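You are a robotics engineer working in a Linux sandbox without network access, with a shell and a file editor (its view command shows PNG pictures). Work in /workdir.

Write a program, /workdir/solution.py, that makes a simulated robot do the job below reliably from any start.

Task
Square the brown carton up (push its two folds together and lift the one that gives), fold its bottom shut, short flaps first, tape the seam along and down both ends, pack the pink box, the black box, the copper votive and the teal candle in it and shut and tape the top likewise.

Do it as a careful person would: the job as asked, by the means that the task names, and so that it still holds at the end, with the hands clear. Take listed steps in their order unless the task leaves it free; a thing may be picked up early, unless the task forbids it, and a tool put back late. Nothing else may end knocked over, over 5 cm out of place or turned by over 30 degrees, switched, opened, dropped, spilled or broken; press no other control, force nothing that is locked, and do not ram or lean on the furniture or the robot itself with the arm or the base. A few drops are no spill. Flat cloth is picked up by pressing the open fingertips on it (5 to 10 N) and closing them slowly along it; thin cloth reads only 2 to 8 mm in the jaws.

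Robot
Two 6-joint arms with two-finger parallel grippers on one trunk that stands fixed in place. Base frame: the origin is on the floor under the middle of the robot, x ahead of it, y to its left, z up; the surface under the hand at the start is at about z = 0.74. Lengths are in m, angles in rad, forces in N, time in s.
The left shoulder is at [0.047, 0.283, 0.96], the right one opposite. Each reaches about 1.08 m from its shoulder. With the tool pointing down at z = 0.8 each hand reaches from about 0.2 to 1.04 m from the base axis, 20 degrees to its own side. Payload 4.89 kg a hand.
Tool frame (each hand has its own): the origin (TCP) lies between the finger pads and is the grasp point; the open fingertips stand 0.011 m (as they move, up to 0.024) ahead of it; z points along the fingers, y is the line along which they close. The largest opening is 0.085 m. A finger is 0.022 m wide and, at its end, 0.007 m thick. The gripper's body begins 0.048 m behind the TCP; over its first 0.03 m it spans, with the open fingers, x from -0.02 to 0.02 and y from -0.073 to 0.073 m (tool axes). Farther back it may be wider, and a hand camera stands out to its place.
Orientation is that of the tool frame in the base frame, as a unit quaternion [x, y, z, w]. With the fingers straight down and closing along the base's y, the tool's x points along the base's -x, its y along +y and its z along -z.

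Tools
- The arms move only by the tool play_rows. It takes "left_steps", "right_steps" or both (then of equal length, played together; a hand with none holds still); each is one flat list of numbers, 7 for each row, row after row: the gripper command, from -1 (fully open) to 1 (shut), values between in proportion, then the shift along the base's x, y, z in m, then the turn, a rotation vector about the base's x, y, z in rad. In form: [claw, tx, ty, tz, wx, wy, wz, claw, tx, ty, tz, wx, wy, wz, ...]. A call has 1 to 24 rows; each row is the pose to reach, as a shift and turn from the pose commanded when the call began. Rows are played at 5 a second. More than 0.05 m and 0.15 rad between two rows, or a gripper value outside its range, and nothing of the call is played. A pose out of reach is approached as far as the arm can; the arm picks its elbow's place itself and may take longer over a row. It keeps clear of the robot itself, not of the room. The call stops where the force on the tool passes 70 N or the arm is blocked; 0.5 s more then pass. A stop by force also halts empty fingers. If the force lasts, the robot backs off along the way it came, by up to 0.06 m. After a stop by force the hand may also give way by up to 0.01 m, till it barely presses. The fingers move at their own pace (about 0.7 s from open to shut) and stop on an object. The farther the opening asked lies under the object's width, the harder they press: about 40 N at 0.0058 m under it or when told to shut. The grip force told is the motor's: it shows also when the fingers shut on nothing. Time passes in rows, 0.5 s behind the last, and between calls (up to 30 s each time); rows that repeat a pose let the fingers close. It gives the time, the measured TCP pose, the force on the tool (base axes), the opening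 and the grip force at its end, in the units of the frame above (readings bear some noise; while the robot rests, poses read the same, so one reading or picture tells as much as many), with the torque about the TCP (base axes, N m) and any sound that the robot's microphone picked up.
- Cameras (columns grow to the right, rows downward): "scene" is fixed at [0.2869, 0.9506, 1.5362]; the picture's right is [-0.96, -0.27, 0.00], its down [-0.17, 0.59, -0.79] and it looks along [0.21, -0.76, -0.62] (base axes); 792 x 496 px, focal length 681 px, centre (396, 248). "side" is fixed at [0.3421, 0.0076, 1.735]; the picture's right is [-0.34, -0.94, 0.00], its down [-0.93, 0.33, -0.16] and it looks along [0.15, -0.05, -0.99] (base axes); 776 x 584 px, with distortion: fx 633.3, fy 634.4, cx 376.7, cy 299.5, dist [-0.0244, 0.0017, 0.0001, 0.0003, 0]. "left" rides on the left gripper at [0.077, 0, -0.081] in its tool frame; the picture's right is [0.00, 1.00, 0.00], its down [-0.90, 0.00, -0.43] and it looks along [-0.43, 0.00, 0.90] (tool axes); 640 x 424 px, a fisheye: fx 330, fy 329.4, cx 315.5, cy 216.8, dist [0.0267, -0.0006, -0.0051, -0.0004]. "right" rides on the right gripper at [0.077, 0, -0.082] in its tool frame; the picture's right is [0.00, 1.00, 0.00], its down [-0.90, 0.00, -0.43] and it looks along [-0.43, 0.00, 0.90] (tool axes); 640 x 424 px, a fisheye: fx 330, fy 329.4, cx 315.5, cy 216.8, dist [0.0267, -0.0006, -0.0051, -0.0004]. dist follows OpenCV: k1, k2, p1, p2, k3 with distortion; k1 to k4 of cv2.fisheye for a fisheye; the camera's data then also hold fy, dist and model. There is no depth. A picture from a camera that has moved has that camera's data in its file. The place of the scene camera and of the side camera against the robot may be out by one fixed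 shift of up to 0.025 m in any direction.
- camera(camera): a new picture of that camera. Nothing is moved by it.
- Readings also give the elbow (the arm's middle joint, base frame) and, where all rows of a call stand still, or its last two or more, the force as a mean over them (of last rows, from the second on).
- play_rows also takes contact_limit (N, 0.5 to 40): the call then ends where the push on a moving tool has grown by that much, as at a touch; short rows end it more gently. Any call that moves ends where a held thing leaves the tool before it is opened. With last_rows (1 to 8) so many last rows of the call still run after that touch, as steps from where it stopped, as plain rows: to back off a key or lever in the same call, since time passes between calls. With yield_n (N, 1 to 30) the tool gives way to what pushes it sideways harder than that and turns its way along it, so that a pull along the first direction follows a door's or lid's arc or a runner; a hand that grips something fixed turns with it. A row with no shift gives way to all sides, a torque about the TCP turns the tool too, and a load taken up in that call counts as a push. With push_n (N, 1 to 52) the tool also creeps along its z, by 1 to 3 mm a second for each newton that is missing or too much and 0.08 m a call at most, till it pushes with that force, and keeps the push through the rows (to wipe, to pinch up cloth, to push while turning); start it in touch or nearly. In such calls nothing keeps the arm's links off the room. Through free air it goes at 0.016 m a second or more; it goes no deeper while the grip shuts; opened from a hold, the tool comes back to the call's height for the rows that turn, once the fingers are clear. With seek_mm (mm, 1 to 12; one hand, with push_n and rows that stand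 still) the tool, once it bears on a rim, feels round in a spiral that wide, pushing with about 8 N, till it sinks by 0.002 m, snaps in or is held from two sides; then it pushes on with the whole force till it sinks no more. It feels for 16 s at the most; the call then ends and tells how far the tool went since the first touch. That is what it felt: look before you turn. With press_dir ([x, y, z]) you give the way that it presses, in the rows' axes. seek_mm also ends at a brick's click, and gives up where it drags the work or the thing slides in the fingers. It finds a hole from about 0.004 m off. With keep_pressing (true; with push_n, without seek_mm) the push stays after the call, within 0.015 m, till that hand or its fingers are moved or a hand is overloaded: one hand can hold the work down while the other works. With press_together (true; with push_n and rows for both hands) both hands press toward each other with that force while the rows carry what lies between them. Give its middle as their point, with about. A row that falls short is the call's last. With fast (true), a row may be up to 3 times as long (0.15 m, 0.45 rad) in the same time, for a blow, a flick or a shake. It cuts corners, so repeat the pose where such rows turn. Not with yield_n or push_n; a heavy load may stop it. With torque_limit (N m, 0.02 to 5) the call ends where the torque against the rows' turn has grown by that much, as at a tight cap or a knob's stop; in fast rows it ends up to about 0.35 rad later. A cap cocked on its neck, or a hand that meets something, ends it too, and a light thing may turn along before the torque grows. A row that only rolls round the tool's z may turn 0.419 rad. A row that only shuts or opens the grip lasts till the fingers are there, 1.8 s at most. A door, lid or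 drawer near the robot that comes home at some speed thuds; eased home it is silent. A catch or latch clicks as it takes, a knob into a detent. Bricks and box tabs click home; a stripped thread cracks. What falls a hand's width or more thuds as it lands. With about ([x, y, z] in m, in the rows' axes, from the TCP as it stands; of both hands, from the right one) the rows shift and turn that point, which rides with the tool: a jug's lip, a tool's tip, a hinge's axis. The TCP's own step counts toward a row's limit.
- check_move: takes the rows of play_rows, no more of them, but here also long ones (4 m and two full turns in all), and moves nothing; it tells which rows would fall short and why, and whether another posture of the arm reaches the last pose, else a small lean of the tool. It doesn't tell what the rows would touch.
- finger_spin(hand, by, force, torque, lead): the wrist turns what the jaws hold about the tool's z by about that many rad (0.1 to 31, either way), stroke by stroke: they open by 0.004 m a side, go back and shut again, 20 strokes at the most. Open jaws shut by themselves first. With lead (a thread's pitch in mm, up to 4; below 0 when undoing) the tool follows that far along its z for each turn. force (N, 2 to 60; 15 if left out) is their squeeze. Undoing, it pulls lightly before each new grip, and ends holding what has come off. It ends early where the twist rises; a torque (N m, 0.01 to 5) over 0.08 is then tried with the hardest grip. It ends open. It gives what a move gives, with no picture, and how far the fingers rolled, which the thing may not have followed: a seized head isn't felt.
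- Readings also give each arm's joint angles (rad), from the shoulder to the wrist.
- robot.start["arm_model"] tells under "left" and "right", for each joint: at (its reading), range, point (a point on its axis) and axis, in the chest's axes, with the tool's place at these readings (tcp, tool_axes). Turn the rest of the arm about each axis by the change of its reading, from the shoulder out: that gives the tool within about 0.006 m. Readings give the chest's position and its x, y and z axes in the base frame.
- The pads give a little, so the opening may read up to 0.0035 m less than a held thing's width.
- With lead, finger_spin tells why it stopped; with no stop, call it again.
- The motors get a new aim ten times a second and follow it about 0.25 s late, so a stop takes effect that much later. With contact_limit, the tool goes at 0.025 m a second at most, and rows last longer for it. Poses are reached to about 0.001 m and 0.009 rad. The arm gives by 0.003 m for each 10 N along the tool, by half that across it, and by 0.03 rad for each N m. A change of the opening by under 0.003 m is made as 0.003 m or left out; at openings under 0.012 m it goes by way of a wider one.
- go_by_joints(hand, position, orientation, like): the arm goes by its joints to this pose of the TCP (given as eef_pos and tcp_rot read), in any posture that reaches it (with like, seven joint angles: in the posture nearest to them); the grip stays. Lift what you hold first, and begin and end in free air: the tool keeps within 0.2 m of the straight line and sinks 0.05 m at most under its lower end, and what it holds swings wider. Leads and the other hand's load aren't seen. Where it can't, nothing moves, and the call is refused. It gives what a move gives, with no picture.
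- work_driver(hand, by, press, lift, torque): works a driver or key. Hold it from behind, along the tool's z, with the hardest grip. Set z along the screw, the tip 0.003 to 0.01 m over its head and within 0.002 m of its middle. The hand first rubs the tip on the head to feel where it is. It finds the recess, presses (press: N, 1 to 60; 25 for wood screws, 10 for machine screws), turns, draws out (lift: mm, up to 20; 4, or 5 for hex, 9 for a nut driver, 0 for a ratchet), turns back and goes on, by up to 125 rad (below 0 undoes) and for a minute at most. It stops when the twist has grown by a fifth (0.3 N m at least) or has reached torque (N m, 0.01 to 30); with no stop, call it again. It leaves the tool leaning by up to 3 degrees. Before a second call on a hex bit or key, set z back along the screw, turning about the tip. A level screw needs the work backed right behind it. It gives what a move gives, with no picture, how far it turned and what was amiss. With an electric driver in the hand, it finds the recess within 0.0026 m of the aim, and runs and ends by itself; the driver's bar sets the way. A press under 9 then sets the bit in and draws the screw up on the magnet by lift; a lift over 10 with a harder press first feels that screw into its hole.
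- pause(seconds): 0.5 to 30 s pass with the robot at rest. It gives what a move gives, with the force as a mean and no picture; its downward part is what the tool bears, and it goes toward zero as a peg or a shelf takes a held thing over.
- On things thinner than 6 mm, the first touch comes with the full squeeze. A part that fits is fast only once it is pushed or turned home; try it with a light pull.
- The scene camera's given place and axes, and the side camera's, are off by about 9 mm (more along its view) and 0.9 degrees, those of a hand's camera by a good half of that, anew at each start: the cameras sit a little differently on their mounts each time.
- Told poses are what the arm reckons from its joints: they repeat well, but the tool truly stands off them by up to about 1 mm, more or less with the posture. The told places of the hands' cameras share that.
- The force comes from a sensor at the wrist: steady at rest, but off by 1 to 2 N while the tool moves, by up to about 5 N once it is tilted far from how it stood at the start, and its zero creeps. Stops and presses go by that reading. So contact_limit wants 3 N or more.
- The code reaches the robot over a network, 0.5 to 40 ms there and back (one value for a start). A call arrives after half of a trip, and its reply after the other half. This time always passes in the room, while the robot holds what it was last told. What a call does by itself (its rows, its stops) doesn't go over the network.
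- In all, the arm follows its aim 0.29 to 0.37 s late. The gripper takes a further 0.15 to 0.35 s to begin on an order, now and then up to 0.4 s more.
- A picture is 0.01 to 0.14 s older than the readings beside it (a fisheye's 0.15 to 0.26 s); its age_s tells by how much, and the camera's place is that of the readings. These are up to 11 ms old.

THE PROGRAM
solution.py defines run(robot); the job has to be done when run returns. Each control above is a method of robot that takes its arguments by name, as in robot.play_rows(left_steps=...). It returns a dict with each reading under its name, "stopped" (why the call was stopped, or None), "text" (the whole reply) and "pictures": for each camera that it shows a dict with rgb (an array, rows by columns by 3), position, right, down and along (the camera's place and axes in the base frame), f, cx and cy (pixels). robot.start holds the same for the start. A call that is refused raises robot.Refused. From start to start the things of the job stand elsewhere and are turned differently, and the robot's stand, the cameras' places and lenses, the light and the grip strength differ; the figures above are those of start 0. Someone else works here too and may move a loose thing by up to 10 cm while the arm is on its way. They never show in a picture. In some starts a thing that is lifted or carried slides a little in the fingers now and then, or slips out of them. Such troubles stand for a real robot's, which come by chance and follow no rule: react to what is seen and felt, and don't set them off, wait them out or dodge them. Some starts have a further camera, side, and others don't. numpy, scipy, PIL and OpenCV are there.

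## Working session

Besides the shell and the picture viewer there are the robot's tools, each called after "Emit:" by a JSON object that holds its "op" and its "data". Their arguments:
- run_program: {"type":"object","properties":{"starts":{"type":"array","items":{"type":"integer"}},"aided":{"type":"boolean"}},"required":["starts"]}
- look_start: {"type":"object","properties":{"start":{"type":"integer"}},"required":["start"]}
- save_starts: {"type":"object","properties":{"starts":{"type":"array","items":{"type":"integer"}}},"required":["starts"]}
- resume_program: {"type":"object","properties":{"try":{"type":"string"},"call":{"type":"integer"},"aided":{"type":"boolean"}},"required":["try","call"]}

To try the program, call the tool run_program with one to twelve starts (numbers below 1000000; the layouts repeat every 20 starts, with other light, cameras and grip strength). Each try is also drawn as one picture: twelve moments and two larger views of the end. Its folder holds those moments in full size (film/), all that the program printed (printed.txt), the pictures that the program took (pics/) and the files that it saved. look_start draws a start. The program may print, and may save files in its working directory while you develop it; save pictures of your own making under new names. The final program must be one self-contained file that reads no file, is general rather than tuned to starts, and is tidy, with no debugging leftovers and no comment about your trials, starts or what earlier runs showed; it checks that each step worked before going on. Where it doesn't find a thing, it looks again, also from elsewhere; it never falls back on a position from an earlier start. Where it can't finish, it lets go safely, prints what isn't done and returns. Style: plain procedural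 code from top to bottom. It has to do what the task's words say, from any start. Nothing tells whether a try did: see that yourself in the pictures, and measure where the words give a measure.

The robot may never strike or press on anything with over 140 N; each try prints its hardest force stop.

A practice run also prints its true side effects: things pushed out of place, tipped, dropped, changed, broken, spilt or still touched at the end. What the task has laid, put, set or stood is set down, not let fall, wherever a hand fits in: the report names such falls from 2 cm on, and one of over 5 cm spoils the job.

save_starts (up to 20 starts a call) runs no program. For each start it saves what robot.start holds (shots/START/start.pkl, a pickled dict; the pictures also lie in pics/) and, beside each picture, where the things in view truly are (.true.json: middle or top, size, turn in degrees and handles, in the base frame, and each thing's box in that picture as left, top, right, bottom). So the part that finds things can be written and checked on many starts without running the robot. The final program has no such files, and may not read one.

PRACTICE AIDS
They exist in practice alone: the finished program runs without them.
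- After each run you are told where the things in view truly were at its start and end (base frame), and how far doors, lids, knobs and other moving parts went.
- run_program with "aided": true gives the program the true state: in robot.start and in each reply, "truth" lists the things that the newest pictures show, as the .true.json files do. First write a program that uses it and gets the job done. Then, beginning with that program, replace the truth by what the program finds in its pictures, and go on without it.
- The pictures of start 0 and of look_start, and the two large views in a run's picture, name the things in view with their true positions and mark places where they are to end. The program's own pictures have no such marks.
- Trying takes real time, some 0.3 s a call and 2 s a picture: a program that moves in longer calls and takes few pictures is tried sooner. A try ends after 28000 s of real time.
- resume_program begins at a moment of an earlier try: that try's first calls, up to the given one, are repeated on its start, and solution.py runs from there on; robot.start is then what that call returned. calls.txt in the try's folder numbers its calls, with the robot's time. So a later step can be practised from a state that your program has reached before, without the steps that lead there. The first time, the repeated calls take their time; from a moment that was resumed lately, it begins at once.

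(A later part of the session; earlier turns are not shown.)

Emit:
{"op": "run_program", "data": {"starts": [620,626,631,634], "aided": true}}

```text
start 620: the program ran to its end; ended at 1333 s after 620 calls; force stops 0; side effects: none; picture: runs/078_start620/film.png
truly, at the start (base frame, m): brown carton middle [0.545, 0.16, 0.742], turned -90.0 degrees; pink box middle [0.465, -0.274, 0.763], turned 117.0 degrees; brown carton inside top [0.5, 0.16, 0.823], turned -90.0 degrees; black box middle [0.645, -0.255, 0.757], turned 0.0 degrees; copper votive middle [0.512, -0.15, 0.771], turned 135.0 degrees; teal candle middle [0.559, -0.283, 0.773], turned 24.0 degrees; brown carton left wall middle [0.545, 0.185, 0.748], turned to 2.0 degrees (shut 90.0, open 0.0); brown carton left bottom flap middle [0.458, 0.185, 0.748], turned to 0.0 degrees (shut 90.0, open 0.0); brown carton front bottom flap middle [0.454, 0.16, 0.742], turned to 0.0 degrees (shut 90.0, open 0.0); brown carton left top flap middle [0.632, 0.185, 0.748], turned to 0.0 degrees (shut 90.0, open 0.0); red tape gun middle [0.549, 0.374, 0.769], turned 10.0 degrees; brown carton front top flap middle [0.636, 0.16, 0.742], turned to 0.0 degrees (shut 90.0, open 0.0); brown carton back wall middle [0.545, 0.0, 0.751], turned to 178.0 degrees (shut 90.0, open 0.0); brown carton back bottom flap middle [0.454, 0.0, 0.751], turned to 0.0 degrees (shut 90.0, open 0.0); brown carton right top flap middle [0.632, -0.025, 0.745], turned to -0.0 degrees (shut 90.0, open 0.0); brown carton right wall middle [0.545, -0.025, 0.745], turned to 2.0 degrees (shut 90.0, open 0.0)
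truly, at the end (base frame, m): brown carton middle [0.487, 0.071, 0.793], turned 14.0 degrees; pink box middle [0.539, 0.029, 0.77], turned 104.0 degrees; brown carton inside top [0.508, -0.008, 0.748], turned 14.0 degrees; black box middle [0.484, -0.046, 0.764], turned -75.0 degrees; copper votive middle [0.561, -0.044, 0.778], turned 78.0 degrees; teal candle middle [0.463, 0.028, 0.78], turned -48.0 degrees; brown carton front top flap middle [0.497, 0.032, 0.844], turned to 89.8 degrees (shut 90.0, open 0.0); brown carton back top flap middle [0.524, -0.046, 0.843], turned to 90.0 degrees (shut 90.0, open 0.0); brown carton left top flap middle [0.446, -0.022, 0.84], turned to 89.7 degrees (shut 90.0, open 0.0); brown carton right top flap middle [0.575, 0.008, 0.84], turned to 89.7 degrees (shut 90.0, open 0.0); brown carton left wall middle [0.407, -0.034, 0.793], turned to 87.7 degrees (shut 90.0, open 0.0); brown carton back wall middle [0.534, -0.085, 0.792], turned to 92.3 degrees (shut 90.0, open 0.0); brown carton right wall middle [0.614, 0.019, 0.793], turned to 87.7 degrees (shut 90.0, open 0.0); brown carton left bottom flap middle [0.446, -0.022, 0.746], turned to 89.7 degrees (shut 90.0, open 0.0); brown carton front bottom flap middle [0.497, 0.032, 0.742], turned to 89.8 degrees (shut 90.0, open 0.0); brown carton back bottom flap middle [0.524, -0.046, 0.742], turned to 89.8 degrees (shut 90.0, open 0.0)
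truly, parts that move: brown carton left wall turns from 90 (shut) to 0 (open) degrees: 2 at the start, 2 to 135 on the way, 87.7 at the end; brown carton left bottom flap turns from 90 (shut) to 0 (open) degrees: 0 at the start, 0 to 92.7 on the way, 89.7 at the end; brown carton front bottom flap turns from 90 (shut) to 0 (open) degrees: 0 at the start, 0 to 90.3 on the way, 89.8 at the end; brown carton left top flap turns from 90 (shut) to 0 (open) degrees: 0 at the start, -43.5 to 90.8 on the way, 89.7 at the end; brown carton front top flap turns from 90 (shut) to 0 (open) degrees: 0 at the start, -20 to 90.3 on the way, 89.8 at the end; brown carton back wall turns from 90 (shut) to 0 (open) degrees: 178 at the start, 45 to 178 on the way, 92.3 at the end; brown carton back bottom flap turns from 90 (shut) to 0 (open) degrees: 0 at the start, 0 to 90.3 on the way, 89.8 at the end; brown carton right top flap turns from 90 (shut) to 0 (open) degrees: -0 at the start, -49.4 to 90.4 on the way, 89.7 at the end
done 9 t=1332

start 626: the program ran to its end; ended at 877 s after 350 calls; force stops 0; side effects: none; picture: runs/078_start626/film.png
truly, at the start (base frame, m): brown carton middle [0.48, 0.146, 0.742], turned -82.0 degrees; pink box middle [0.304, -0.066, 0.763], turned -15.0 degrees; brown carton inside top [0.436, 0.14, 0.823], turned -82.0 degrees; black box middle [0.707, -0.158, 0.757], turned -140.0 degrees; copper votive middle [0.47, -0.175, 0.771], turned -53.0 degrees; teal candle middle [0.388, -0.171, 0.773], turned 112.0 degrees; carton leaflet middle [0.755, 0.272, 0.873], turned -95.0 degrees; brown carton left top flap middle [0.563, 0.183, 0.748], turned to 0.0 degrees (shut 90.0, open 0.0); brown carton front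 top flap middle [0.571, 0.159, 0.742], turned to 0.0 degrees (shut 90.0, open 0.0); brown carton left wall middle [0.477, 0.171, 0.748], turned to 2.0 degrees (shut 90.0, open 0.0); brown carton back top flap middle [0.593, 0.001, 0.751], turned to 0.0 degrees (shut 90.0, open 0.0); brown carton back wall middle [0.503, -0.012, 0.751], turned to 178.0 degrees (shut 90.0, open 0.0); brown carton right bottom flap middle [0.42, -0.049, 0.745], turned to -0.0 degrees (shut 90.0, open 0.0); brown carton left bottom flap middle [0.39, 0.159, 0.748], turned to 0.0 degrees (shut 90.0, open 0.0); brown carton back bottom flap middle [0.413, -0.025, 0.751], turned to 0.0 degrees (shut 90.0, open 0.0); brown carton front bottom flap middle [0.39, 0.133, 0.742], turned to 0.0 degrees (shut 90.0, open 0.0)
truly, at the end (base frame, m): brown carton middle [0.38, 0.098, 0.792], turned 13.0 degrees; pink box middle [0.43, 0.06, 0.77], turned 104.0 degrees; brown carton inside top [0.399, 0.018, 0.748], turned 13.0 degrees; black box middle [0.377, -0.024, 0.764], turned 103.0 degrees; copper votive middle [0.515, -0.199, 0.765], turned 164.0 degrees; teal candle middle [0.58, -0.17, 0.773], turned -171.0 degrees; brown carton back top flap middle [0.428, -0.074, 0.881], turned to -20.4 degrees (shut 90.0, open 0.0); brown carton right top flap middle [0.52, 0.048, 0.877], turned to -20.4 degrees (shut 90.0, open 0.0); brown carton back wall middle [0.424, -0.06, 0.792], turned to 92.3 degrees (shut 90.0, open 0.0); brown carton right wall middle [0.506, 0.043, 0.792], turned to 87.7 degrees (shut 90.0, open 0.0); brown carton back bottom flap middle [0.415, -0.021, 0.742], turned to 90.1 degrees (shut 90.0, open 0.0); brown carton right bottom flap middle [0.467, 0.033, 0.746],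 turned to 89.8 degrees (shut 90.0, open 0.0); brown carton left top flap middle [0.285, -0.01, 0.877], turned to -20.3 degrees (shut 90.0, open 0.0); brown carton front top flap middle [0.377, 0.111, 0.881], turned to -20.3 degrees (shut 90.0, open 0.0); video lamp middle [0.641, -0.5, 0.513], turned 90.0 degrees; brown carton left wall middle [0.299, -0.006, 0.792], turned to 87.7 degrees (shut 90.0, open 0.0)
truly, parts that move: brown carton left top flap turns from 90 (shut) to 0 (open) degrees: 0 at the start, -45.2 to 0.4 on the way, -20.3 at the end; brown carton front top flap turns from 90 (shut) to 0 (open) degrees: 0 at the start, -45.1 to 2.7 on the way, -20.3 at the end; brown carton left wall turns from 90 (shut) to 0 (open) degrees: 2 at the start, 2 to 135 on the way, 87.7 at the end; brown carton back top flap turns from 90 (shut) to 0 (open) degrees: 0 at the start, -46 to 1.9 on the way, -20.4 at the end; brown carton back wall turns from 90 (shut) to 0 (open) degrees: 178 at the start, 45 to 178 on the way, 92.3 at the end; brown carton right bottom flap turns from 90 (shut) to 0 (open) degrees: -0 at the start, -0 to 93.3 on the way, 89.8 at the end; brown carton left bottom flap turns from 90 (shut) to 0 (open) degrees: 0 at the start, -0.2 to 93 on the way, 89.8 at the end; brown carton back bottom flap turns from 90 (shut) to 0 (open) degrees: 0 at the start, 0 to 90.3 on the way, 90.1 at the end
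FAILED 7 pack the goods Stuck('the copper votive could not be packed') t=869

start 631: the program ran to its end; ended at 1075 s after 454 calls; force stops 0; side effects: none; picture: runs/078_start631/film.png
truly, at the start (base frame, m): brown carton middle [0.36, 0.323, 0.742], turned -80.0 degrees; pink box middle [0.538, 0.002, 0.763], turned -83.0 degrees; brown carton inside top [0.316, 0.315, 0.823], turned -80.0 degrees; black box middle [0.457, -0.081, 0.757], turned -113.0 degrees; copper votive middle [0.708, -0.117, 0.771], turned 37.0 degrees; teal candle middle [0.337, -0.116, 0.773], turned -37.0 degrees; red tape gun middle [0.46, 0.55, 0.769], turned 12.0 degrees; brown carton left top flap middle [0.442, 0.362, 0.748], turned to 0.0 degrees (shut 90.0, open 0.0); brown carton front top flap middle [0.45, 0.338, 0.742], turned to 0.0 degrees (shut 90.0, open 0.0); brown carton back top flap middle [0.477, 0.181, 0.751], turned to 0.0 degrees (shut 90.0, open 0.0); brown carton left wall middle [0.356, 0.347, 0.748], turned to 2.0 degrees (shut 90.0, open 0.0); carton leaflet middle [0.79, 0.198, 0.873], turned -81.0 degrees; brown carton right wall middle [0.392, 0.14, 0.745], turned to 2.0 degrees (shut 90.0, open 0.0); brown carton back wall middle [0.387, 0.165, 0.751], turned to 178.0 degrees (shut 90.0, open 0.0); brown carton left bottom flap middle [0.269, 0.332, 0.748], turned to 0.0 degrees (shut 90.0, open 0.0); video lamp switch middle [0.7, -0.352, 1.033], slid to 0.008 (shut 0.0, open 0.008)
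truly, at the end (base frame, m): brown carton middle [0.425, 0.102, 0.792], turned 9.0 degrees; pink box middle [0.473, 0.056, 0.77], turned -80.0 degrees; brown carton inside top [0.438, 0.021, 0.748], turned 9.0 degrees; black box middle [0.412, -0.015, 0.764], turned 100.0 degrees; copper votive middle [0.488, -0.02, 0.778], turned -54.0 degrees; teal candle middle [0.397, 0.062, 0.78], turned -53.0 degrees; brown carton front top flap middle [0.432, 0.062, 0.843], turned to 90.2 degrees (shut 90.0, open 0.0); brown carton back top flap middle [0.451, -0.018, 0.843], turned to 90.2 degrees (shut 90.0, open 0.0); brown carton left top flap middle [0.376, 0.013, 0.839], turned to 89.9 degrees (shut 90.0, open 0.0); brown carton right top flap middle [0.507, 0.031, 0.839], turned to 89.9 degrees (shut 90.0, open 0.0); brown carton back wall middle [0.457, -0.059, 0.792], turned to 92.4 degrees (shut 90.0, open 0.0); brown carton left wall middle [0.336, 0.005, 0.792], turned to 87.6 degrees (shut 90.0, open 0.0); brown carton right wall middle [0.547, 0.038, 0.792], turned to 87.6 degrees (shut 90.0, open 0.0); brown carton front bottom flap middle [0.432, 0.062, 0.742], turned to 90.0 degrees (shut 90.0, open 0.0); brown carton left bottom flap middle [0.376, 0.013, 0.745], turned to 89.7 degrees (shut 90.0, open 0.0); brown carton back bottom flap middle [0.451, -0.018, 0.742], turned to 90.0 degrees (shut 90.0, open 0.0)
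truly, parts that move: brown carton left top flap turns from 90 (shut) to 0 (open) degrees: 0 at the start, -46.7 to 90.8 on the way, 89.9 at the end; brown carton front top flap turns from 90 (shut) to 0 (open) degrees: 0 at the start, -44.6 to 90.3 on the way, 90.2 at the end; brown carton back top flap turns from 90 (shut) to 0 (open) degrees: 0 at the start, -45.8 to 90.3 on the way, 90.2 at the end; brown carton left wall turns from 90 (shut) to 0 (open) degrees: 2 at the start, 2 to 135 on the way, 87.6 at the end; brown carton right wall turns from 90 (shut) to 0 (open) degrees: 2 at the start, 2 to 89.7 on the way, 87.6 at the end; brown carton back wall turns from 90 (shut) to 0 (open) degrees: 178 at the start, 45 to 178 on the way, 92.4 at the end; brown carton left bottom flap turns from 90 (shut) to 0 (open) degrees: 0 at the start, -0.7 to 91.4 on the way, 89.7 at the end; video lamp switch slides from 0 (shut) to 8 (open) mm: 8 at the start, 8 to 8 on the way, 8 at the end
done 9 t=1074

start 634: the program ran to its end; ended at 309 s after 139 calls; force stops 0; side effects: tape gun on the floor; picture: runs/078_start634/film.png
truly, at the start (base frame, m): brown carton middle [0.675, 0.117, 0.742], turned -135.0 degrees; pink box middle [0.568, -0.214, 0.763], turned -57.0 degrees; brown carton inside top [0.644, 0.148, 0.823], turned -135.0 degrees; black box middle [0.488, -0.14, 0.757], turned 107.0 degrees; copper votive middle [0.32, -0.065, 0.771], turned 135.0 degrees; teal candle middle [0.359, 0.041, 0.773], turned 142.0 degrees; carton leaflet middle [0.858, -0.18, 0.873], turned -135.0 degrees; brown carton back top flap middle [0.627, -0.061, 0.751], turned to 0.0 degrees (shut 90.0, open 0.0); brown carton right top flap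 middle [0.606, -0.076, 0.745], turned to -0.0 degrees (shut 90.0, open 0.0); brown carton left bottom flap middle [0.631, 0.196, 0.748], turned to 0.0 degrees (shut 90.0, open 0.0); brown carton front bottom flap middle [0.611, 0.181, 0.742], turned to 0.0 degrees (shut 90.0, open 0.0); brown carton left wall middle [0.693, 0.134, 0.748], turned to 2.0 degrees (shut 90.0, open 0.0); brown carton right wall middle [0.544, -0.014, 0.745], turned to 2.0 degrees (shut 90.0, open 0.0); brown carton back wall middle [0.562, 0.003, 0.751], turned to 178.0 degrees (shut 90.0, open 0.0); red tape gun middle [0.829, 0.265, 0.769], turned -35.0 degrees; brown carton front top flap middle [0.74, 0.052, 0.742], turned to 0.0 degrees (shut 90.0, open 0.0)
truly, at the end (base frame, m): brown carton middle [0.539, 0.147, 0.871], turned -160.0 degrees; pink box middle [0.568, -0.214, 0.763], turned -57.0 degrees; brown carton inside top [0.567, 0.07, 0.916], turned -160.0 degrees; black box middle [0.435, -0.14, 0.757], turned 120.0 degrees; copper votive middle [0.32, -0.065, 0.771], turned 135.0 degrees; teal candle middle [0.359, 0.041, 0.773], turned 142.0 degrees; brown carton left bottom flap middle [0.626, 0.093, 0.919], turned to 88.8 degrees (shut 90.0, open 0.0); brown carton front bottom flap middle [0.55, 0.116, 0.947], turned to 52.6 degrees (shut 90.0, open 0.0); brown carton back bottom flap middle [0.579, 0.021, 0.947], turned to 52.4 degrees (shut 90.0, open 0.0); brown carton left wall middle [0.665, 0.106, 0.871], turned to 87.8 degrees (shut 90.0, open 0.0); brown carton right bottom flap middle [0.503, 0.045, 0.919], turned to 88.8 degrees (shut 90.0, open 0.0); brown carton back wall middle [0.59, -0.009, 0.871], turned to 92.2 degrees (shut 90.0, open 0.0); brown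 carton left top flap middle [0.665, 0.106, 0.784], turned to -0.0 degrees (shut 90.0, open 0.0); brown carton front top flap middle [0.539, 0.146, 0.78], turned to 1.5 degrees (shut 90.0, open 0.0); brown carton back top flap middle [0.59, -0.008, 0.78], turned to 0.8 degrees (shut 90.0, open 0.0); carton leaflet middle [0.858, -0.18, 0.873], turned -135.0 degrees
truly, parts that move: brown carton back top flap turns from 90 (shut) to 0 (open) degrees: 0 at the start, 0 to 1.5 on the way, 0.8 at the end; brown carton right top flap turns from 90 (shut) to 0 (open) degrees: -0 at the start, -0 to -0 on the way, -0 at the end; brown carton left bottom flap turns from 90 (shut) to 0 (open) degrees: 0 at the start, 0 to 91.1 on the way, 88.8 at the end; brown carton front bottom flap turns from 90 (shut) to 0 (open) degrees: 0 at the start, 0 to 90.3 on the way, 52.6 at the end; brown carton left wall turns from 90 (shut) to 0 (open) degrees: 2 at the start, 2 to 135 on the way, 87.8 at the end; brown carton right wall turns from 90 (shut) to 0 (open) degrees: 2 at the start, 2 to 90.1 on the way, 87.8 at the end; brown carton back wall turns from 90 (shut) to 0 (open) degrees: 178 at the start, 45 to 178 on the way, 92.2 at the end; brown carton front top flap turns from 90 (shut) to 0 (open) degrees: 0 at the start, 0 to 2.4 on the way, 1.5 at the end
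FAILED 4 tape its bottom Stuck('the gun is not to be found') t=301
```

```bash
cd /workdir && cat lg; for s in 620 626 631 634; do echo == $s; grep -E "EXP|laying|standing gun|lying \[|parking|doubted \['|Stuck" runs/078_start$s/log.txt | cut -c1-170; done
```

```text
#!/usr/bin/env python3
"""lg RUN [FIRST [LAST]] [-q]: compact log"""
import sys,glob,re
a=[x for x in sys.argv[1:] if x[0]!='-']; q='-q' in sys.argv
d=sorted(glob.glob('/workdir/runs/'+a[0]))[-1]; lo=int(a[1]) if len(a)>1 else 0; hi=int(a[2]) if len(a)>2 else (lo if len(a)>1 else 99)
k=-1; out=[]; last={}; lt=None
for l in open(d+'/log.txt'):
    l=l.rstrip()
    m=re.search(r'===== (\d+)',l)
    if m: k=int(m[1])
    if not lo<=k<=hi or l.startswith(('    ~','  File "/nix')) or l.strip().startswith(('~','^')): continue
    l=re.sub(r'; the commanded pose.*| \(the readings.*','',l).replace('the force on the tool changed by as much as was asked','TOUCH').replace('stopped in row','@').replace(', ',',')
    l=re.sub(r'stops so far[^|]*\|?','',l); l=re.sub(r' +',' ',l)
    if ' . l[' in l:
        if q and '@' not in l and 'heard' not in l: continue
        for h in 'lr':
            m=re.search(h+r'\[([^]]*)\] F\[([^]]*)\] o(\d+)(g\d+)?',l); p=list(map(float,(m[1]+','+m[2]+','+m[3]).split(',')))
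            if h in last and max(abs(x-y) for x,y in zip(p,last[h]))<1.6: l=l.replace(m[0],'')
            else: last[h]=p; l=l.replace(m[0],'%s[%s] F%s o%s'%(h,m[1],','.join('%d'%round(x) for x in p[3:6]),m[3]+(m[4] or '')))
        out.append(re.sub(r' +',' ',l.replace(' . ',' '))[:200])
    elif ' pic ' in l:
        t=l.split('TRUE')[1] if 'TRUE' in l else ''
        t=re.sub(r' (bw|rw)=\d+| \w[tb]f=0(?= |$)','',t)
        if 'scene' in l:
            if t!=lt and out: out[-1]+=' >>'+t
        elif t!=lt or not q: out.append(' '.join(l.split()[:4])+(t if t!=lt else ''))
        lt=t
    elif 'gun off' in l: out[-1]+=' G'+re.sub(r'.*gun off|twist |lean |\[[^]]*\]$','',l)
    else: out.append(l[:200])
print('\n'.join(out))
== 620
  42.0 parking copper votive (0.450 -0.170 0.740 | -120.0)
 131.7 lying [0.547 0.021 0.51  2.633 0.451 0.234 1.195 0.276] 0.681 0.85
 131.7 lying [0.547 0.021 0.505 2.653 0.437 0.238 1.186 0.256] 0.387 0.85
 131.7 lying [0.547 0.02  0.525 3.048 0.149 0.314 1.117 0.061] 0.305 0.859
 167.0 lying [ 0.536  0.007  9.397  8.964  9.522 27.222  0.    -9.18 ] 0.316 0.391
 167.0 lying [ 0.539 -0.007  8.478 18.776  5.428  3.389  1.467 -6.067] 0.333 0.365
 167.0 lying [  0.529   0.104   4.859  37.458  -0.635  11.476 -20.171  -0.996] 0.267 0.308
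 255.0 EXP stand 0.03 [-0.014 -0.074  0.005 -1.    -0.009 -0.061  0.03  -1.    -0.06  -0.115 -0.03  -1.    -0.019 -0.085  0.013 -1.    -0.027 -0.086  0.022 -1.    -0.062 
 282.5 standing gun [ 0.495  0.204 -3.732 25.39 ] 0.624 0.744
 282.5 laying (0.516 0.237 0.740 | 160.0) [ 0.02   0.03   0.006  0.039 -0.006  0.04  -0.016]
 288.2 standing gun [  0.44    0.209 180.618  20.125] 0.227 0.027
 288.2 doubted ['gun']
 293.6 standing gun [ 0.496  0.203 -3.888 25.356] 0.566 0.736
 641.5 doubted ['pink box']
 665.0 doubted ['pink box']
 760.4 EXP lay copper votive down (0.498 -0.140 0.765 | -15.0) [-0.259 -0.966  0.   ]
 760.4 EXP no grasp
 762.2 EXP toppled copper votive
 765.3 doubted ['copper votive']
 769.8 copper votive lying [  0.475  -0.16  230.392] 0.564 0.449 3.7 1.87
 777.3 copper votive lying [  0.488  -0.171 252.662] 0.609 0.874 9.102 0.229
 777.3 parking copper votive (0.510 -0.170 0.740 | -120.0)
 784.5 copper votive lying [  0.467  -0.185 190.213] 0.815 0.527 0.004 0.0
 784.5 doubted ['copper votive']
 789.9 copper votive lying [ 0.492 -0.158 76.513] 0.539 0.685 0.671 1.276
 797.2 copper votive lying [  0.489  -0.17  256.827] 0.622 0.841 9.768 0.013
 888.0 EXP lay teal candle down (0.571 -0.229 0.764 | 15.0) [ 0.259 -0.966  0.   ]
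 889.8 EXP toppled teal candle
 930.2 doubted ['teal candle']
 935.6 teal candle lying [  0.584  -0.293 285.989] 0.726 0.99 8.779 11.89
 935.6 parking teal candle (0.570 -0.260 0.740 | 90.0)
 947.0 teal candle lying [  0.586  -0.293 286.028] 0.844 0.921 4.317 5.379
1094.4 EXP stand 0.06 [-0.014 -0.079  0.014 -1.    -0.022 -0.08   0.025 -1.    -0.057 -0.114 -0.021 -1.    -0.008 -0.057 -0.003 -0.172  0.009 -0.035  0.029 -0.098 -0.052 
1120.9 standing gun [ 0.469  0.148 10.312 29.737] 0.557 0.765
1120.9 laying (0.498 0.203 0.740 | -120.0) [ 0.011  0.019  0.004  0.029 -0.001  0.034 -0.004]
1127.3 standing gun [   0.371    0.151 -145.393   22.832] 0.22 0.026
1127.3 doubted ['gun']
1133.1 standing gun [ 0.47   0.148  9.327 29.688] 0.538 0.728
== 626
  15.8 parking pink box (0.300 0.325 0.740 | 30.0)
  72.8 parking teal candle (0.585 -0.170 0.740 | 0.0)
 105.1 parking black box (0.690 -0.155 0.740 | 180.0)
 180.1 lying [ 0.487  0.05   7.426  2.605  1.272 -0.822 -1.441  2.669] 0.538 0.79
 180.1 lying [ 0.486  0.049  7.636  2.992  0.552 -0.083 -0.888  5.356] 0.414 0.768
 180.1 lying [ 0.475  0.099  7.87  30.988  6.89  17.542 -6.255 15.324] 0.294 0.52
 213.3 lying [  0.427  -0.023   8.829  10.02    9.757  26.997   0.    -11.333] 0.302 0.417
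 213.3 lying [ 0.429 -0.044  8.898 23.558  4.296  1.439  0.    -3.243] 0.324 0.354
 213.3 lying [  0.411   0.126   5.17   39.97   -0.058 -18.219   0.02  -12.271] 0.263 0.351
 302.2 EXP stand 0.06 [-1.    -1.    -0.112 -1.    -0.231 -1.    -0.089 -1.    -1.    -1.    -1.    -1.    -1.    -1.    -1.    -1.    -0.14  -1.    -1.    -1.    -1.    
 595.1 EXP lay copper votive down (0.518 -0.165 0.765 | -15.0) [-0.259 -0.966  0.   ]
 596.9 EXP toppled copper votive
 601.7 doubted ['copper votive']
 607.0 copper votive lying [ 0.525 -0.186 63.896] 0.773 0.53 0.0 5.757
 614.4 copper votive lying [ 0.541 -0.169 -3.444] 0.664 0.553 0.0 0.124
 619.5 copper votive lying [  0.522  -0.192 242.794] 0.618 0.616 0.489 0.055
 626.5 copper votive lying [  0.342   0.472 291.121] 0.11 0.37 3.596 2.306
 626.5 parking copper votive (0.420 0.400 0.740 | -150.0)
 626.5 parking teal candle (0.585 -0.170 0.740 | 0.0)
 665.7 parking copper votive (0.420 0.400 0.740 | -150.0)
 665.7 parking teal candle (0.585 -0.170 0.740 | 0.0)
 704.4 parking copper votive (0.420 0.400 0.740 | -150.0)
 704.4 parking teal candle (0.585 -0.170 0.740 | 0.0)
 742.7 parking copper votive (0.420 0.400 0.740 | -150.0)
 742.7 parking teal candle (0.585 -0.170 0.740 | 0.0)
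 781.5 parking copper votive (0.420 0.400 0.740 | -150.0)
 781.5 parking teal candle (0.585 -0.170 0.740 | 0.0)
 796.9 doubted ['teal candle']
 801.8 teal candle lying [ 0.581 -0.169 69.601] 0.601 0.501 12.0 12.0
 829.4 parking copper votive (0.420 0.400 0.740 | -150.0)
 829.4 parking teal candle (0.585 -0.170 0.740 | 0.0)
    raise Stuck('the %s could not be packed' % name)
<run_path>.Stuck: the copper votive could not be packed
== 631
  16.3 parking pink box (0.615 -0.125 0.740 | -60.0)
  69.5 parking teal candle (0.645 -0.020 0.740 | 0.0)
  73.2 doubted ['teal candle']
  78.6 teal candle lying [  0.339  -0.113 114.676] 0.474 0.491 11.036 4.272
 111.9 doubted ['flat']
 167.8 lying [ 0.489  0.124 17.61   2.476  1.91   9.037  8.307  5.702] 0.564 0.801
 167.8 lying [ 0.489  0.123 17.63   2.881  0.94   8.072  8.399  5.579] 0.458 0.808
 167.8 lying [ 0.469  0.177 16.032 36.891  7.693 16.028 -3.588 11.415] 0.343 0.418
 167.8 parking black box (0.300 0.250 0.740 | 0.0)
 177.3 doubted ['black box']
 245.4 lying [ 0.448 -0.025  6.924 10.141  9.065 24.83   0.    -8.764] 0.258 0.422
 245.4 lying [  0.453  -0.004   8.41   -3.701   7.049  10.7     0.    -10.401] 0.296 0.379
 245.4 lying [ 0.448  0.037  6.361 18.025  8.642 11.405 -3.456  1.403] 0.227 0.315
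 336.4 EXP stand 0.09 [-1.    -1.    -0.069 -1.    -0.104 -0.093 -0.059 -1.    -1.    -1.    -0.081 -1.    -0.095 -1.    -0.083 -1.    -0.088 -0.109 -0.065 -1.    -0.137 
 624.2 EXP lay copper votive down (0.709 -0.076 0.765 | -45.0) [-0.707 -0.707  0.   ]
 624.2 EXP no grasp
 626.1 EXP toppled copper votive
 631.6 doubted ['copper votive']
 637.2 copper votive lying [  0.69   -0.104 223.789] 0.702 0.804 11.71 0.611
 637.2 parking copper votive (0.675 -0.110 0.740 | 120.0)
 647.0 copper votive lying [  0.65   -0.092 223.651] 0.789 0.515 0.0 0.0
 647.0 doubted ['copper votive']
 654.1 copper votive lying [  0.69   -0.103 223.195] 0.724 0.84 11.776 0.161
 754.5 EXP lay teal candle down (0.654 -0.048 0.764 | -15.0) [-0.259 -0.966  0.   ]
 758.5 teal candle lying [  0.647  -0.082 255.255] 0.829 0.839 3.884 6.0
 777.6 EXP lay teal candle down (0.665 -0.007 0.764 | -0.0) [-0. -1.  0.]
 779.5 EXP toppled teal candle
 782.8 doubted ['teal candle']
 790.6 teal candle lying [  0.665  -0.041 270.057] 0.758 0.978 7.674 12.0
 790.6 parking teal candle (0.660 -0.005 0.740 | 0.0)
 798.9 teal candle lying [  0.665  -0.05  269.925] 0.68 0.771 0.181 6.0
 963.8 EXP stand 0.018 [-0.081 -0.093 -0.034 -1.    -0.063 -0.083 -0.02  -0.123 -0.087 -0.132 -0.04  -1.    -0.064 -0.095 -0.036 -1.    -0.048 -0.08  -0.021 -1.    -0.064
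== 634
  16.3 parking black box (0.435 -0.140 0.740 | -60.0)
 105.6 lying [  0.576   0.018 -44.227   2.445  -0.03    0.485   0.686   0.005] 0.562 0.945
 105.6 lying [  0.576   0.018 -44.247   2.454  -0.015   0.104   0.65   -0.01 ] 0.36 0.946
 105.6 lying [  0.544  -0.015 -43.753  37.516   1.731   0.446  -8.221  -0.75 ] 0.248 0.365
 138.9 lying [  0.571   0.039   7.214   6.843  12.53   23.643   0.    -19.528] 0.242 0.36
 138.9 lying [  0.594   0.017  15.696  24.224  -9.261 -25.412   0.      0.   ] 0.258 0.319
 138.9 lying [ 0.509  0.163 28.272 50.634 35.826 -1.05  11.573 12.164] 0.249 0.353
 231.4 EXP stand 0.09 [-0.044 -0.071 -0.005 -0.098 -0.029 -0.055  0.009 -0.082 -0.052 -0.071 -0.017 -1.     0.009 -0.043  0.009 -1.     0.005 -0.049  0.027 -0.111 -0.031 
 258.0 standing gun [  0.641   0.283 -57.818  23.559] 0.038 0.035
 263.3 standing gun [   0.988    0.46  -185.702   44.41 ] 0.044 0.2
 270.3 standing gun [  0.421   0.171 -66.089  39.887] 0.049 0.081
 275.6 standing gun [   0.924    0.449 -173.768   28.285] 0.07 0.115
 281.5 standing gun [  0.486  -0.031 107.939  19.69 ] 0.115 0.331
 288.0 standing gun [   1.056    0.471 -140.556   25.802] 0.091 0.278
 294.5 standing gun [   1.03     0.557 -162.199   26.751] 0.115 0.389
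 301.2 standing gun [  1.014   0.566 166.153  18.191] 0.062 0.186
    raise Stuck('the %s is not to be found' % ('carton' if name == 'flat' else name))
<run_path>.Stuck: the gun is not to be found
```

```bash
cd /workdir && ./lg 078_start626 7 | grep -n -A42 "EXP toppled" | cut -c1-150 | grep -v "r\[" ; ./lg 078_start620 7 | grep -A36 "EXP toppled copper" | cut -c1-120 | grep -v "r\["; ./lg 078_start634 4 | grep -A12 "EXP stand" | cut -c1-170; cat pv.py
```

```text
54: 596.9 EXP toppled copper votive
55- 596.9 grasp copper votive (0.469 -0.174 0.740 | -165.0) [0.004 0. 0.057] 0.019
57-601.7 pic 45 right [0.38,0.098,0.792] 13.0 90 bbf=90 btf=-20 fbf=90 lbf=89 ltf=-20 lw=87 rbf=89 rtf=-20
58- 601.7 copper votive [ 0.489 -0.193 -6.167] 0.668 0.704
59- 601.7 teal candle [ 0.577 -0.171 -0.418] 0.66 0.778
60- 601.7 doubted ['copper votive']
62-604.4 pic 46 right [0.38,0.098,0.792] 13.0 90 bbf=90 btf=-20 ftf=-20 lbf=89 ltf=-20 lw=87 rbf=89 rtf=-20
64-607.0 pic 47 right [0.38,0.098,0.792] 13.0 90 bbf=90 btf=-20 lbf=89 ltf=-20 lw=87 rbf=89 rtf=-20
65- 607.0 copper votive lying [ 0.525 -0.186 63.896] 0.773 0.53 0.0 5.757
66- 607.0 copper votive [ 0.503 -0.204 1.78 ] 0.453 0.524
67- 607.0 copper votive [ 0.549 -0.199 5.005] 0.234 0.524
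68- 607.0 copper votive [ 0.513 -0.232 -1.076] 0.062 0.515
70-611.8 pic 48 right [0.38,0.098,0.792] 13.0 90 bbf=90 btf=-20 ftf=-20 lbf=89 ltf=-20 lw=87 rbf=89 rtf=-20
72-614.4 pic 49 right
73- 614.4 copper votive lying [ 0.541 -0.169 -3.444] 0.664 0.553 0.0 0.124
74- 614.4 copper votive [ 0.501 -0.201 0.926] 0.554 0.586
75- 614.4 copper votive [ 0.536 -0.169 -0.155] 0.125 0.557
76- 614.4 copper votive [ 0.445 -0.244 2.693] 0.056 0.455
78-617.0 pic 50 right
80-619.5 pic 51 right [0.38,0.098,0.792] 13.0 90 bbf=90 btf=-20 ltf=-20 lw=87 rtf=-20
81- 619.5 copper votive lying [ 0.522 -0.192 242.794] 0.618 0.616 0.489 0.055
82- 619.5 copper votive [ 0.514 -0.206 3.236] 0.452 0.64
83- 619.5 copper votive [ 0.434 0.387 -2.122] 0.378 0.65
84- 619.5 copper votive [0.329 0.447 5.923] 0.313 0.718
86-625.1 pic 52 right [0.38,0.098,0.792] 13.0 90 fbf=90 ftf=-20 lbf=89 ltf=-20 lw=87 rbf=89 rtf=-20
87- 626.5 
88-626.5 pic 53 right
89- 626.5 copper votive lying [ 0.342 0.472 291.121] 0.11 0.37 3.596 2.306
90- 626.5 copper votive [0.344 0.461 8.654] 0.187 0.534
91- 626.5 copper votive [ 0.231 0.301 -1.547] 0.142 0.299
92- 626.5 copper votive [ 0.413 0.462 -6.069] 0.154 0.697
93- 626.5 grasp copper votive (0.413 0.462 0.740 | -120.0) [0.004 0. 0.057] -1.0
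94- 626.5 parking copper votive (0.420 0.400 0.740 | -150.0)
95- 626.5 grasp copper votive (0.413 0.462 0.740 | -120.0) [0.007 0. 0.068] -0.003
96- 626.5 parking teal candle (0.585 -0.170 0.740 | 0.0)
 762.2 EXP toppled copper votive
 762.2 grasp copper votive (0.450 -0.170 0.740 | -135.0) [0.004 0. 0.057] 0.007
765.3 pic 72 right [0.486,0.069,0.795] 14.0 91 bbf=89 btf=-11 fbf=88 ftf=-20 lbf=89 ltf=-19 lw=87 rbf=89 rtf=-22
 765.3 copper votive [ 0.472 -0.157 2.229] 0.491 0.526
 765.3 copper votive [ 0.468 -0.2 -0.682] 0.234 0.311
 765.3 copper votive [ 0.469 -0.188 -4.689] 0.219 0.573
 765.3 teal candle [ 0.516 -0.279 -0.691] 0.753 0.5
 765.3 doubted ['copper votive']
767.3 pic 73 right
769.8 pic 74 right [0.486,0.069,0.795] 14.0 91 bbf=89 btf=-11 ftf=-20 lbf=89 ltf=-19 lw=87 rbf=89 rtf=-22
 769.8 copper votive lying [ 0.475 -0.16 230.392] 0.564 0.449 3.7 1.87
 769.8 copper votive [ 0.474 -0.157 -4.399] 0.374 0.482
 769.8 copper votive [ 0.486 -0.204 16.052] 0.318 0.555
 769.8 copper votive [ 0.496 -0.159 -8.541] 0.087 0.476
774.8 pic 75 right [0.486,0.069,0.795] 14.0 91 bbf=89 btf=-11 fbf=88 ftf=-20 lbf=89 ltf=-19 lw=87 rbf=89 rtf=-22
777.3 pic 76 right
 777.3 copper votive lying [ 0.488 -0.171 252.662] 0.609 0.874 9.102 0.229
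 777.3 copper votive [ 0.469 -0.16 -2.125] 0.477 0.676
 777.3 grasp copper votive (0.497 -0.141 0.765 | -17.3) [0. 0.004 0.038] -0.982
 777.3 parking copper votive (0.510 -0.170 0.740 | -120.0)
 777.3 grasp copper votive (0.497 -0.141 0.765 | -17.3) [0. 0.004 0.039] 0.018
784.5 pic 77 right [0.486,0.069,0.795] 14.0 91 bbf=89 btf=-11 fbf=88 lbf=89 ltf=-19 lw=87 rbf=89 rtf=-22
 784.5 copper votive lying [ 0.467 -0.185 190.213] 0.815 0.527 0.004 0.0
 784.5 copper votive [ 0.373 -0.126 -5.006] 0.489 0.255
 784.5 copper votive [ 0.467 -0.215 5.295] 0.535 0.418
 784.5 copper votive [ 0.382 -0.071 -7.538] 0.09 0.504
 784.5 teal candle [ 0.558 -0.283 -4.391] 0.679 0.626
 784.5 doubted ['copper votive']
787.5 pic 78 right [0.486,0.069,0.795] 14.0 91 bbf=89 btf=-11 ftf=-20 lbf=89 ltf=-19 lw=87 rbf=89 rtf=-22
 231.4 EXP stand 0.09 [-0.044 -0.071 -0.005 -0.098 -0.029 -0.055 0.009 -0.082 -0.052 -0.071 -0.017 -1. 0.009 -0.043 0.009 -1. 0.005 -0.049 0.027 -0.111 -0.031 -0.084 -0.0
 0.029 -0.006 0.025 -0.067 -0.036 -0.075 -0.001 -0.139]
 235.4 l[509,294,972] F2,2,-1 o22g42 r[624,90,944] F0,1,12 o61g4
 237.3 l[519,267,902] F2,2,-1 o22g42 
 239.5 l[520,266,872] F2,2,0 o22g42 r[624,90,947] F0,0,6 o60 @ 2 (left hand): TOUCH
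 241.5 l[520,266,872] F2,2,2 o51 
 243.6 l[491,300,883] F2,2,2 o51 left hand out of reach,approached as far as the arm can: row 7 (row 7: the arm would meet the robot's body; short by 0.007 m and 0.0 rad)
 244.4 left hand out of reach,approached as far as the arm can: row 1 (row 1: the arm would meet the robot's body; short by 0.039 m and 0.0 rad) G [33. 28. 26.] 0.3 13.2 
 246.9 l[533,316,969] F2,2,2 o49 heard: thud
 248.7 l[533,316,969] F3,2,2 o60 
 250.2 l[507,345,1040] F3,2,2 o60 
 255.5 l[486,358,960] F0,0,0 o60 
255.5 pic 23 left
"""pv.py RUN i j k ...: show program pictures by index"""
exec(open('/workdir/dev.py').read())
ims=[]
for a in sys.argv[1:]:
    if not a.lstrip('-').isdigit():
        D=sorted(glob.glob('runs/'+a))[-1]; P=pickle.load(open(D+'/views.pkl','rb')); fs=[f for f in sorted(glob.glob(D+'/pics/*.png')) if '/000_' not in f][-len(P):]
    else: ims.append(cv2.resize(cv2.imread(fs[int(a)])[:,:,::-1],(640,424)))
show(ims,cols=3 if len(ims)!=4 else 2,w=600)
```

```bash
cd /workdir && python3 pv.py 078_start626 46 47 49 51 52 53 078_start620 73 77 78
```

```text
(no output)
```

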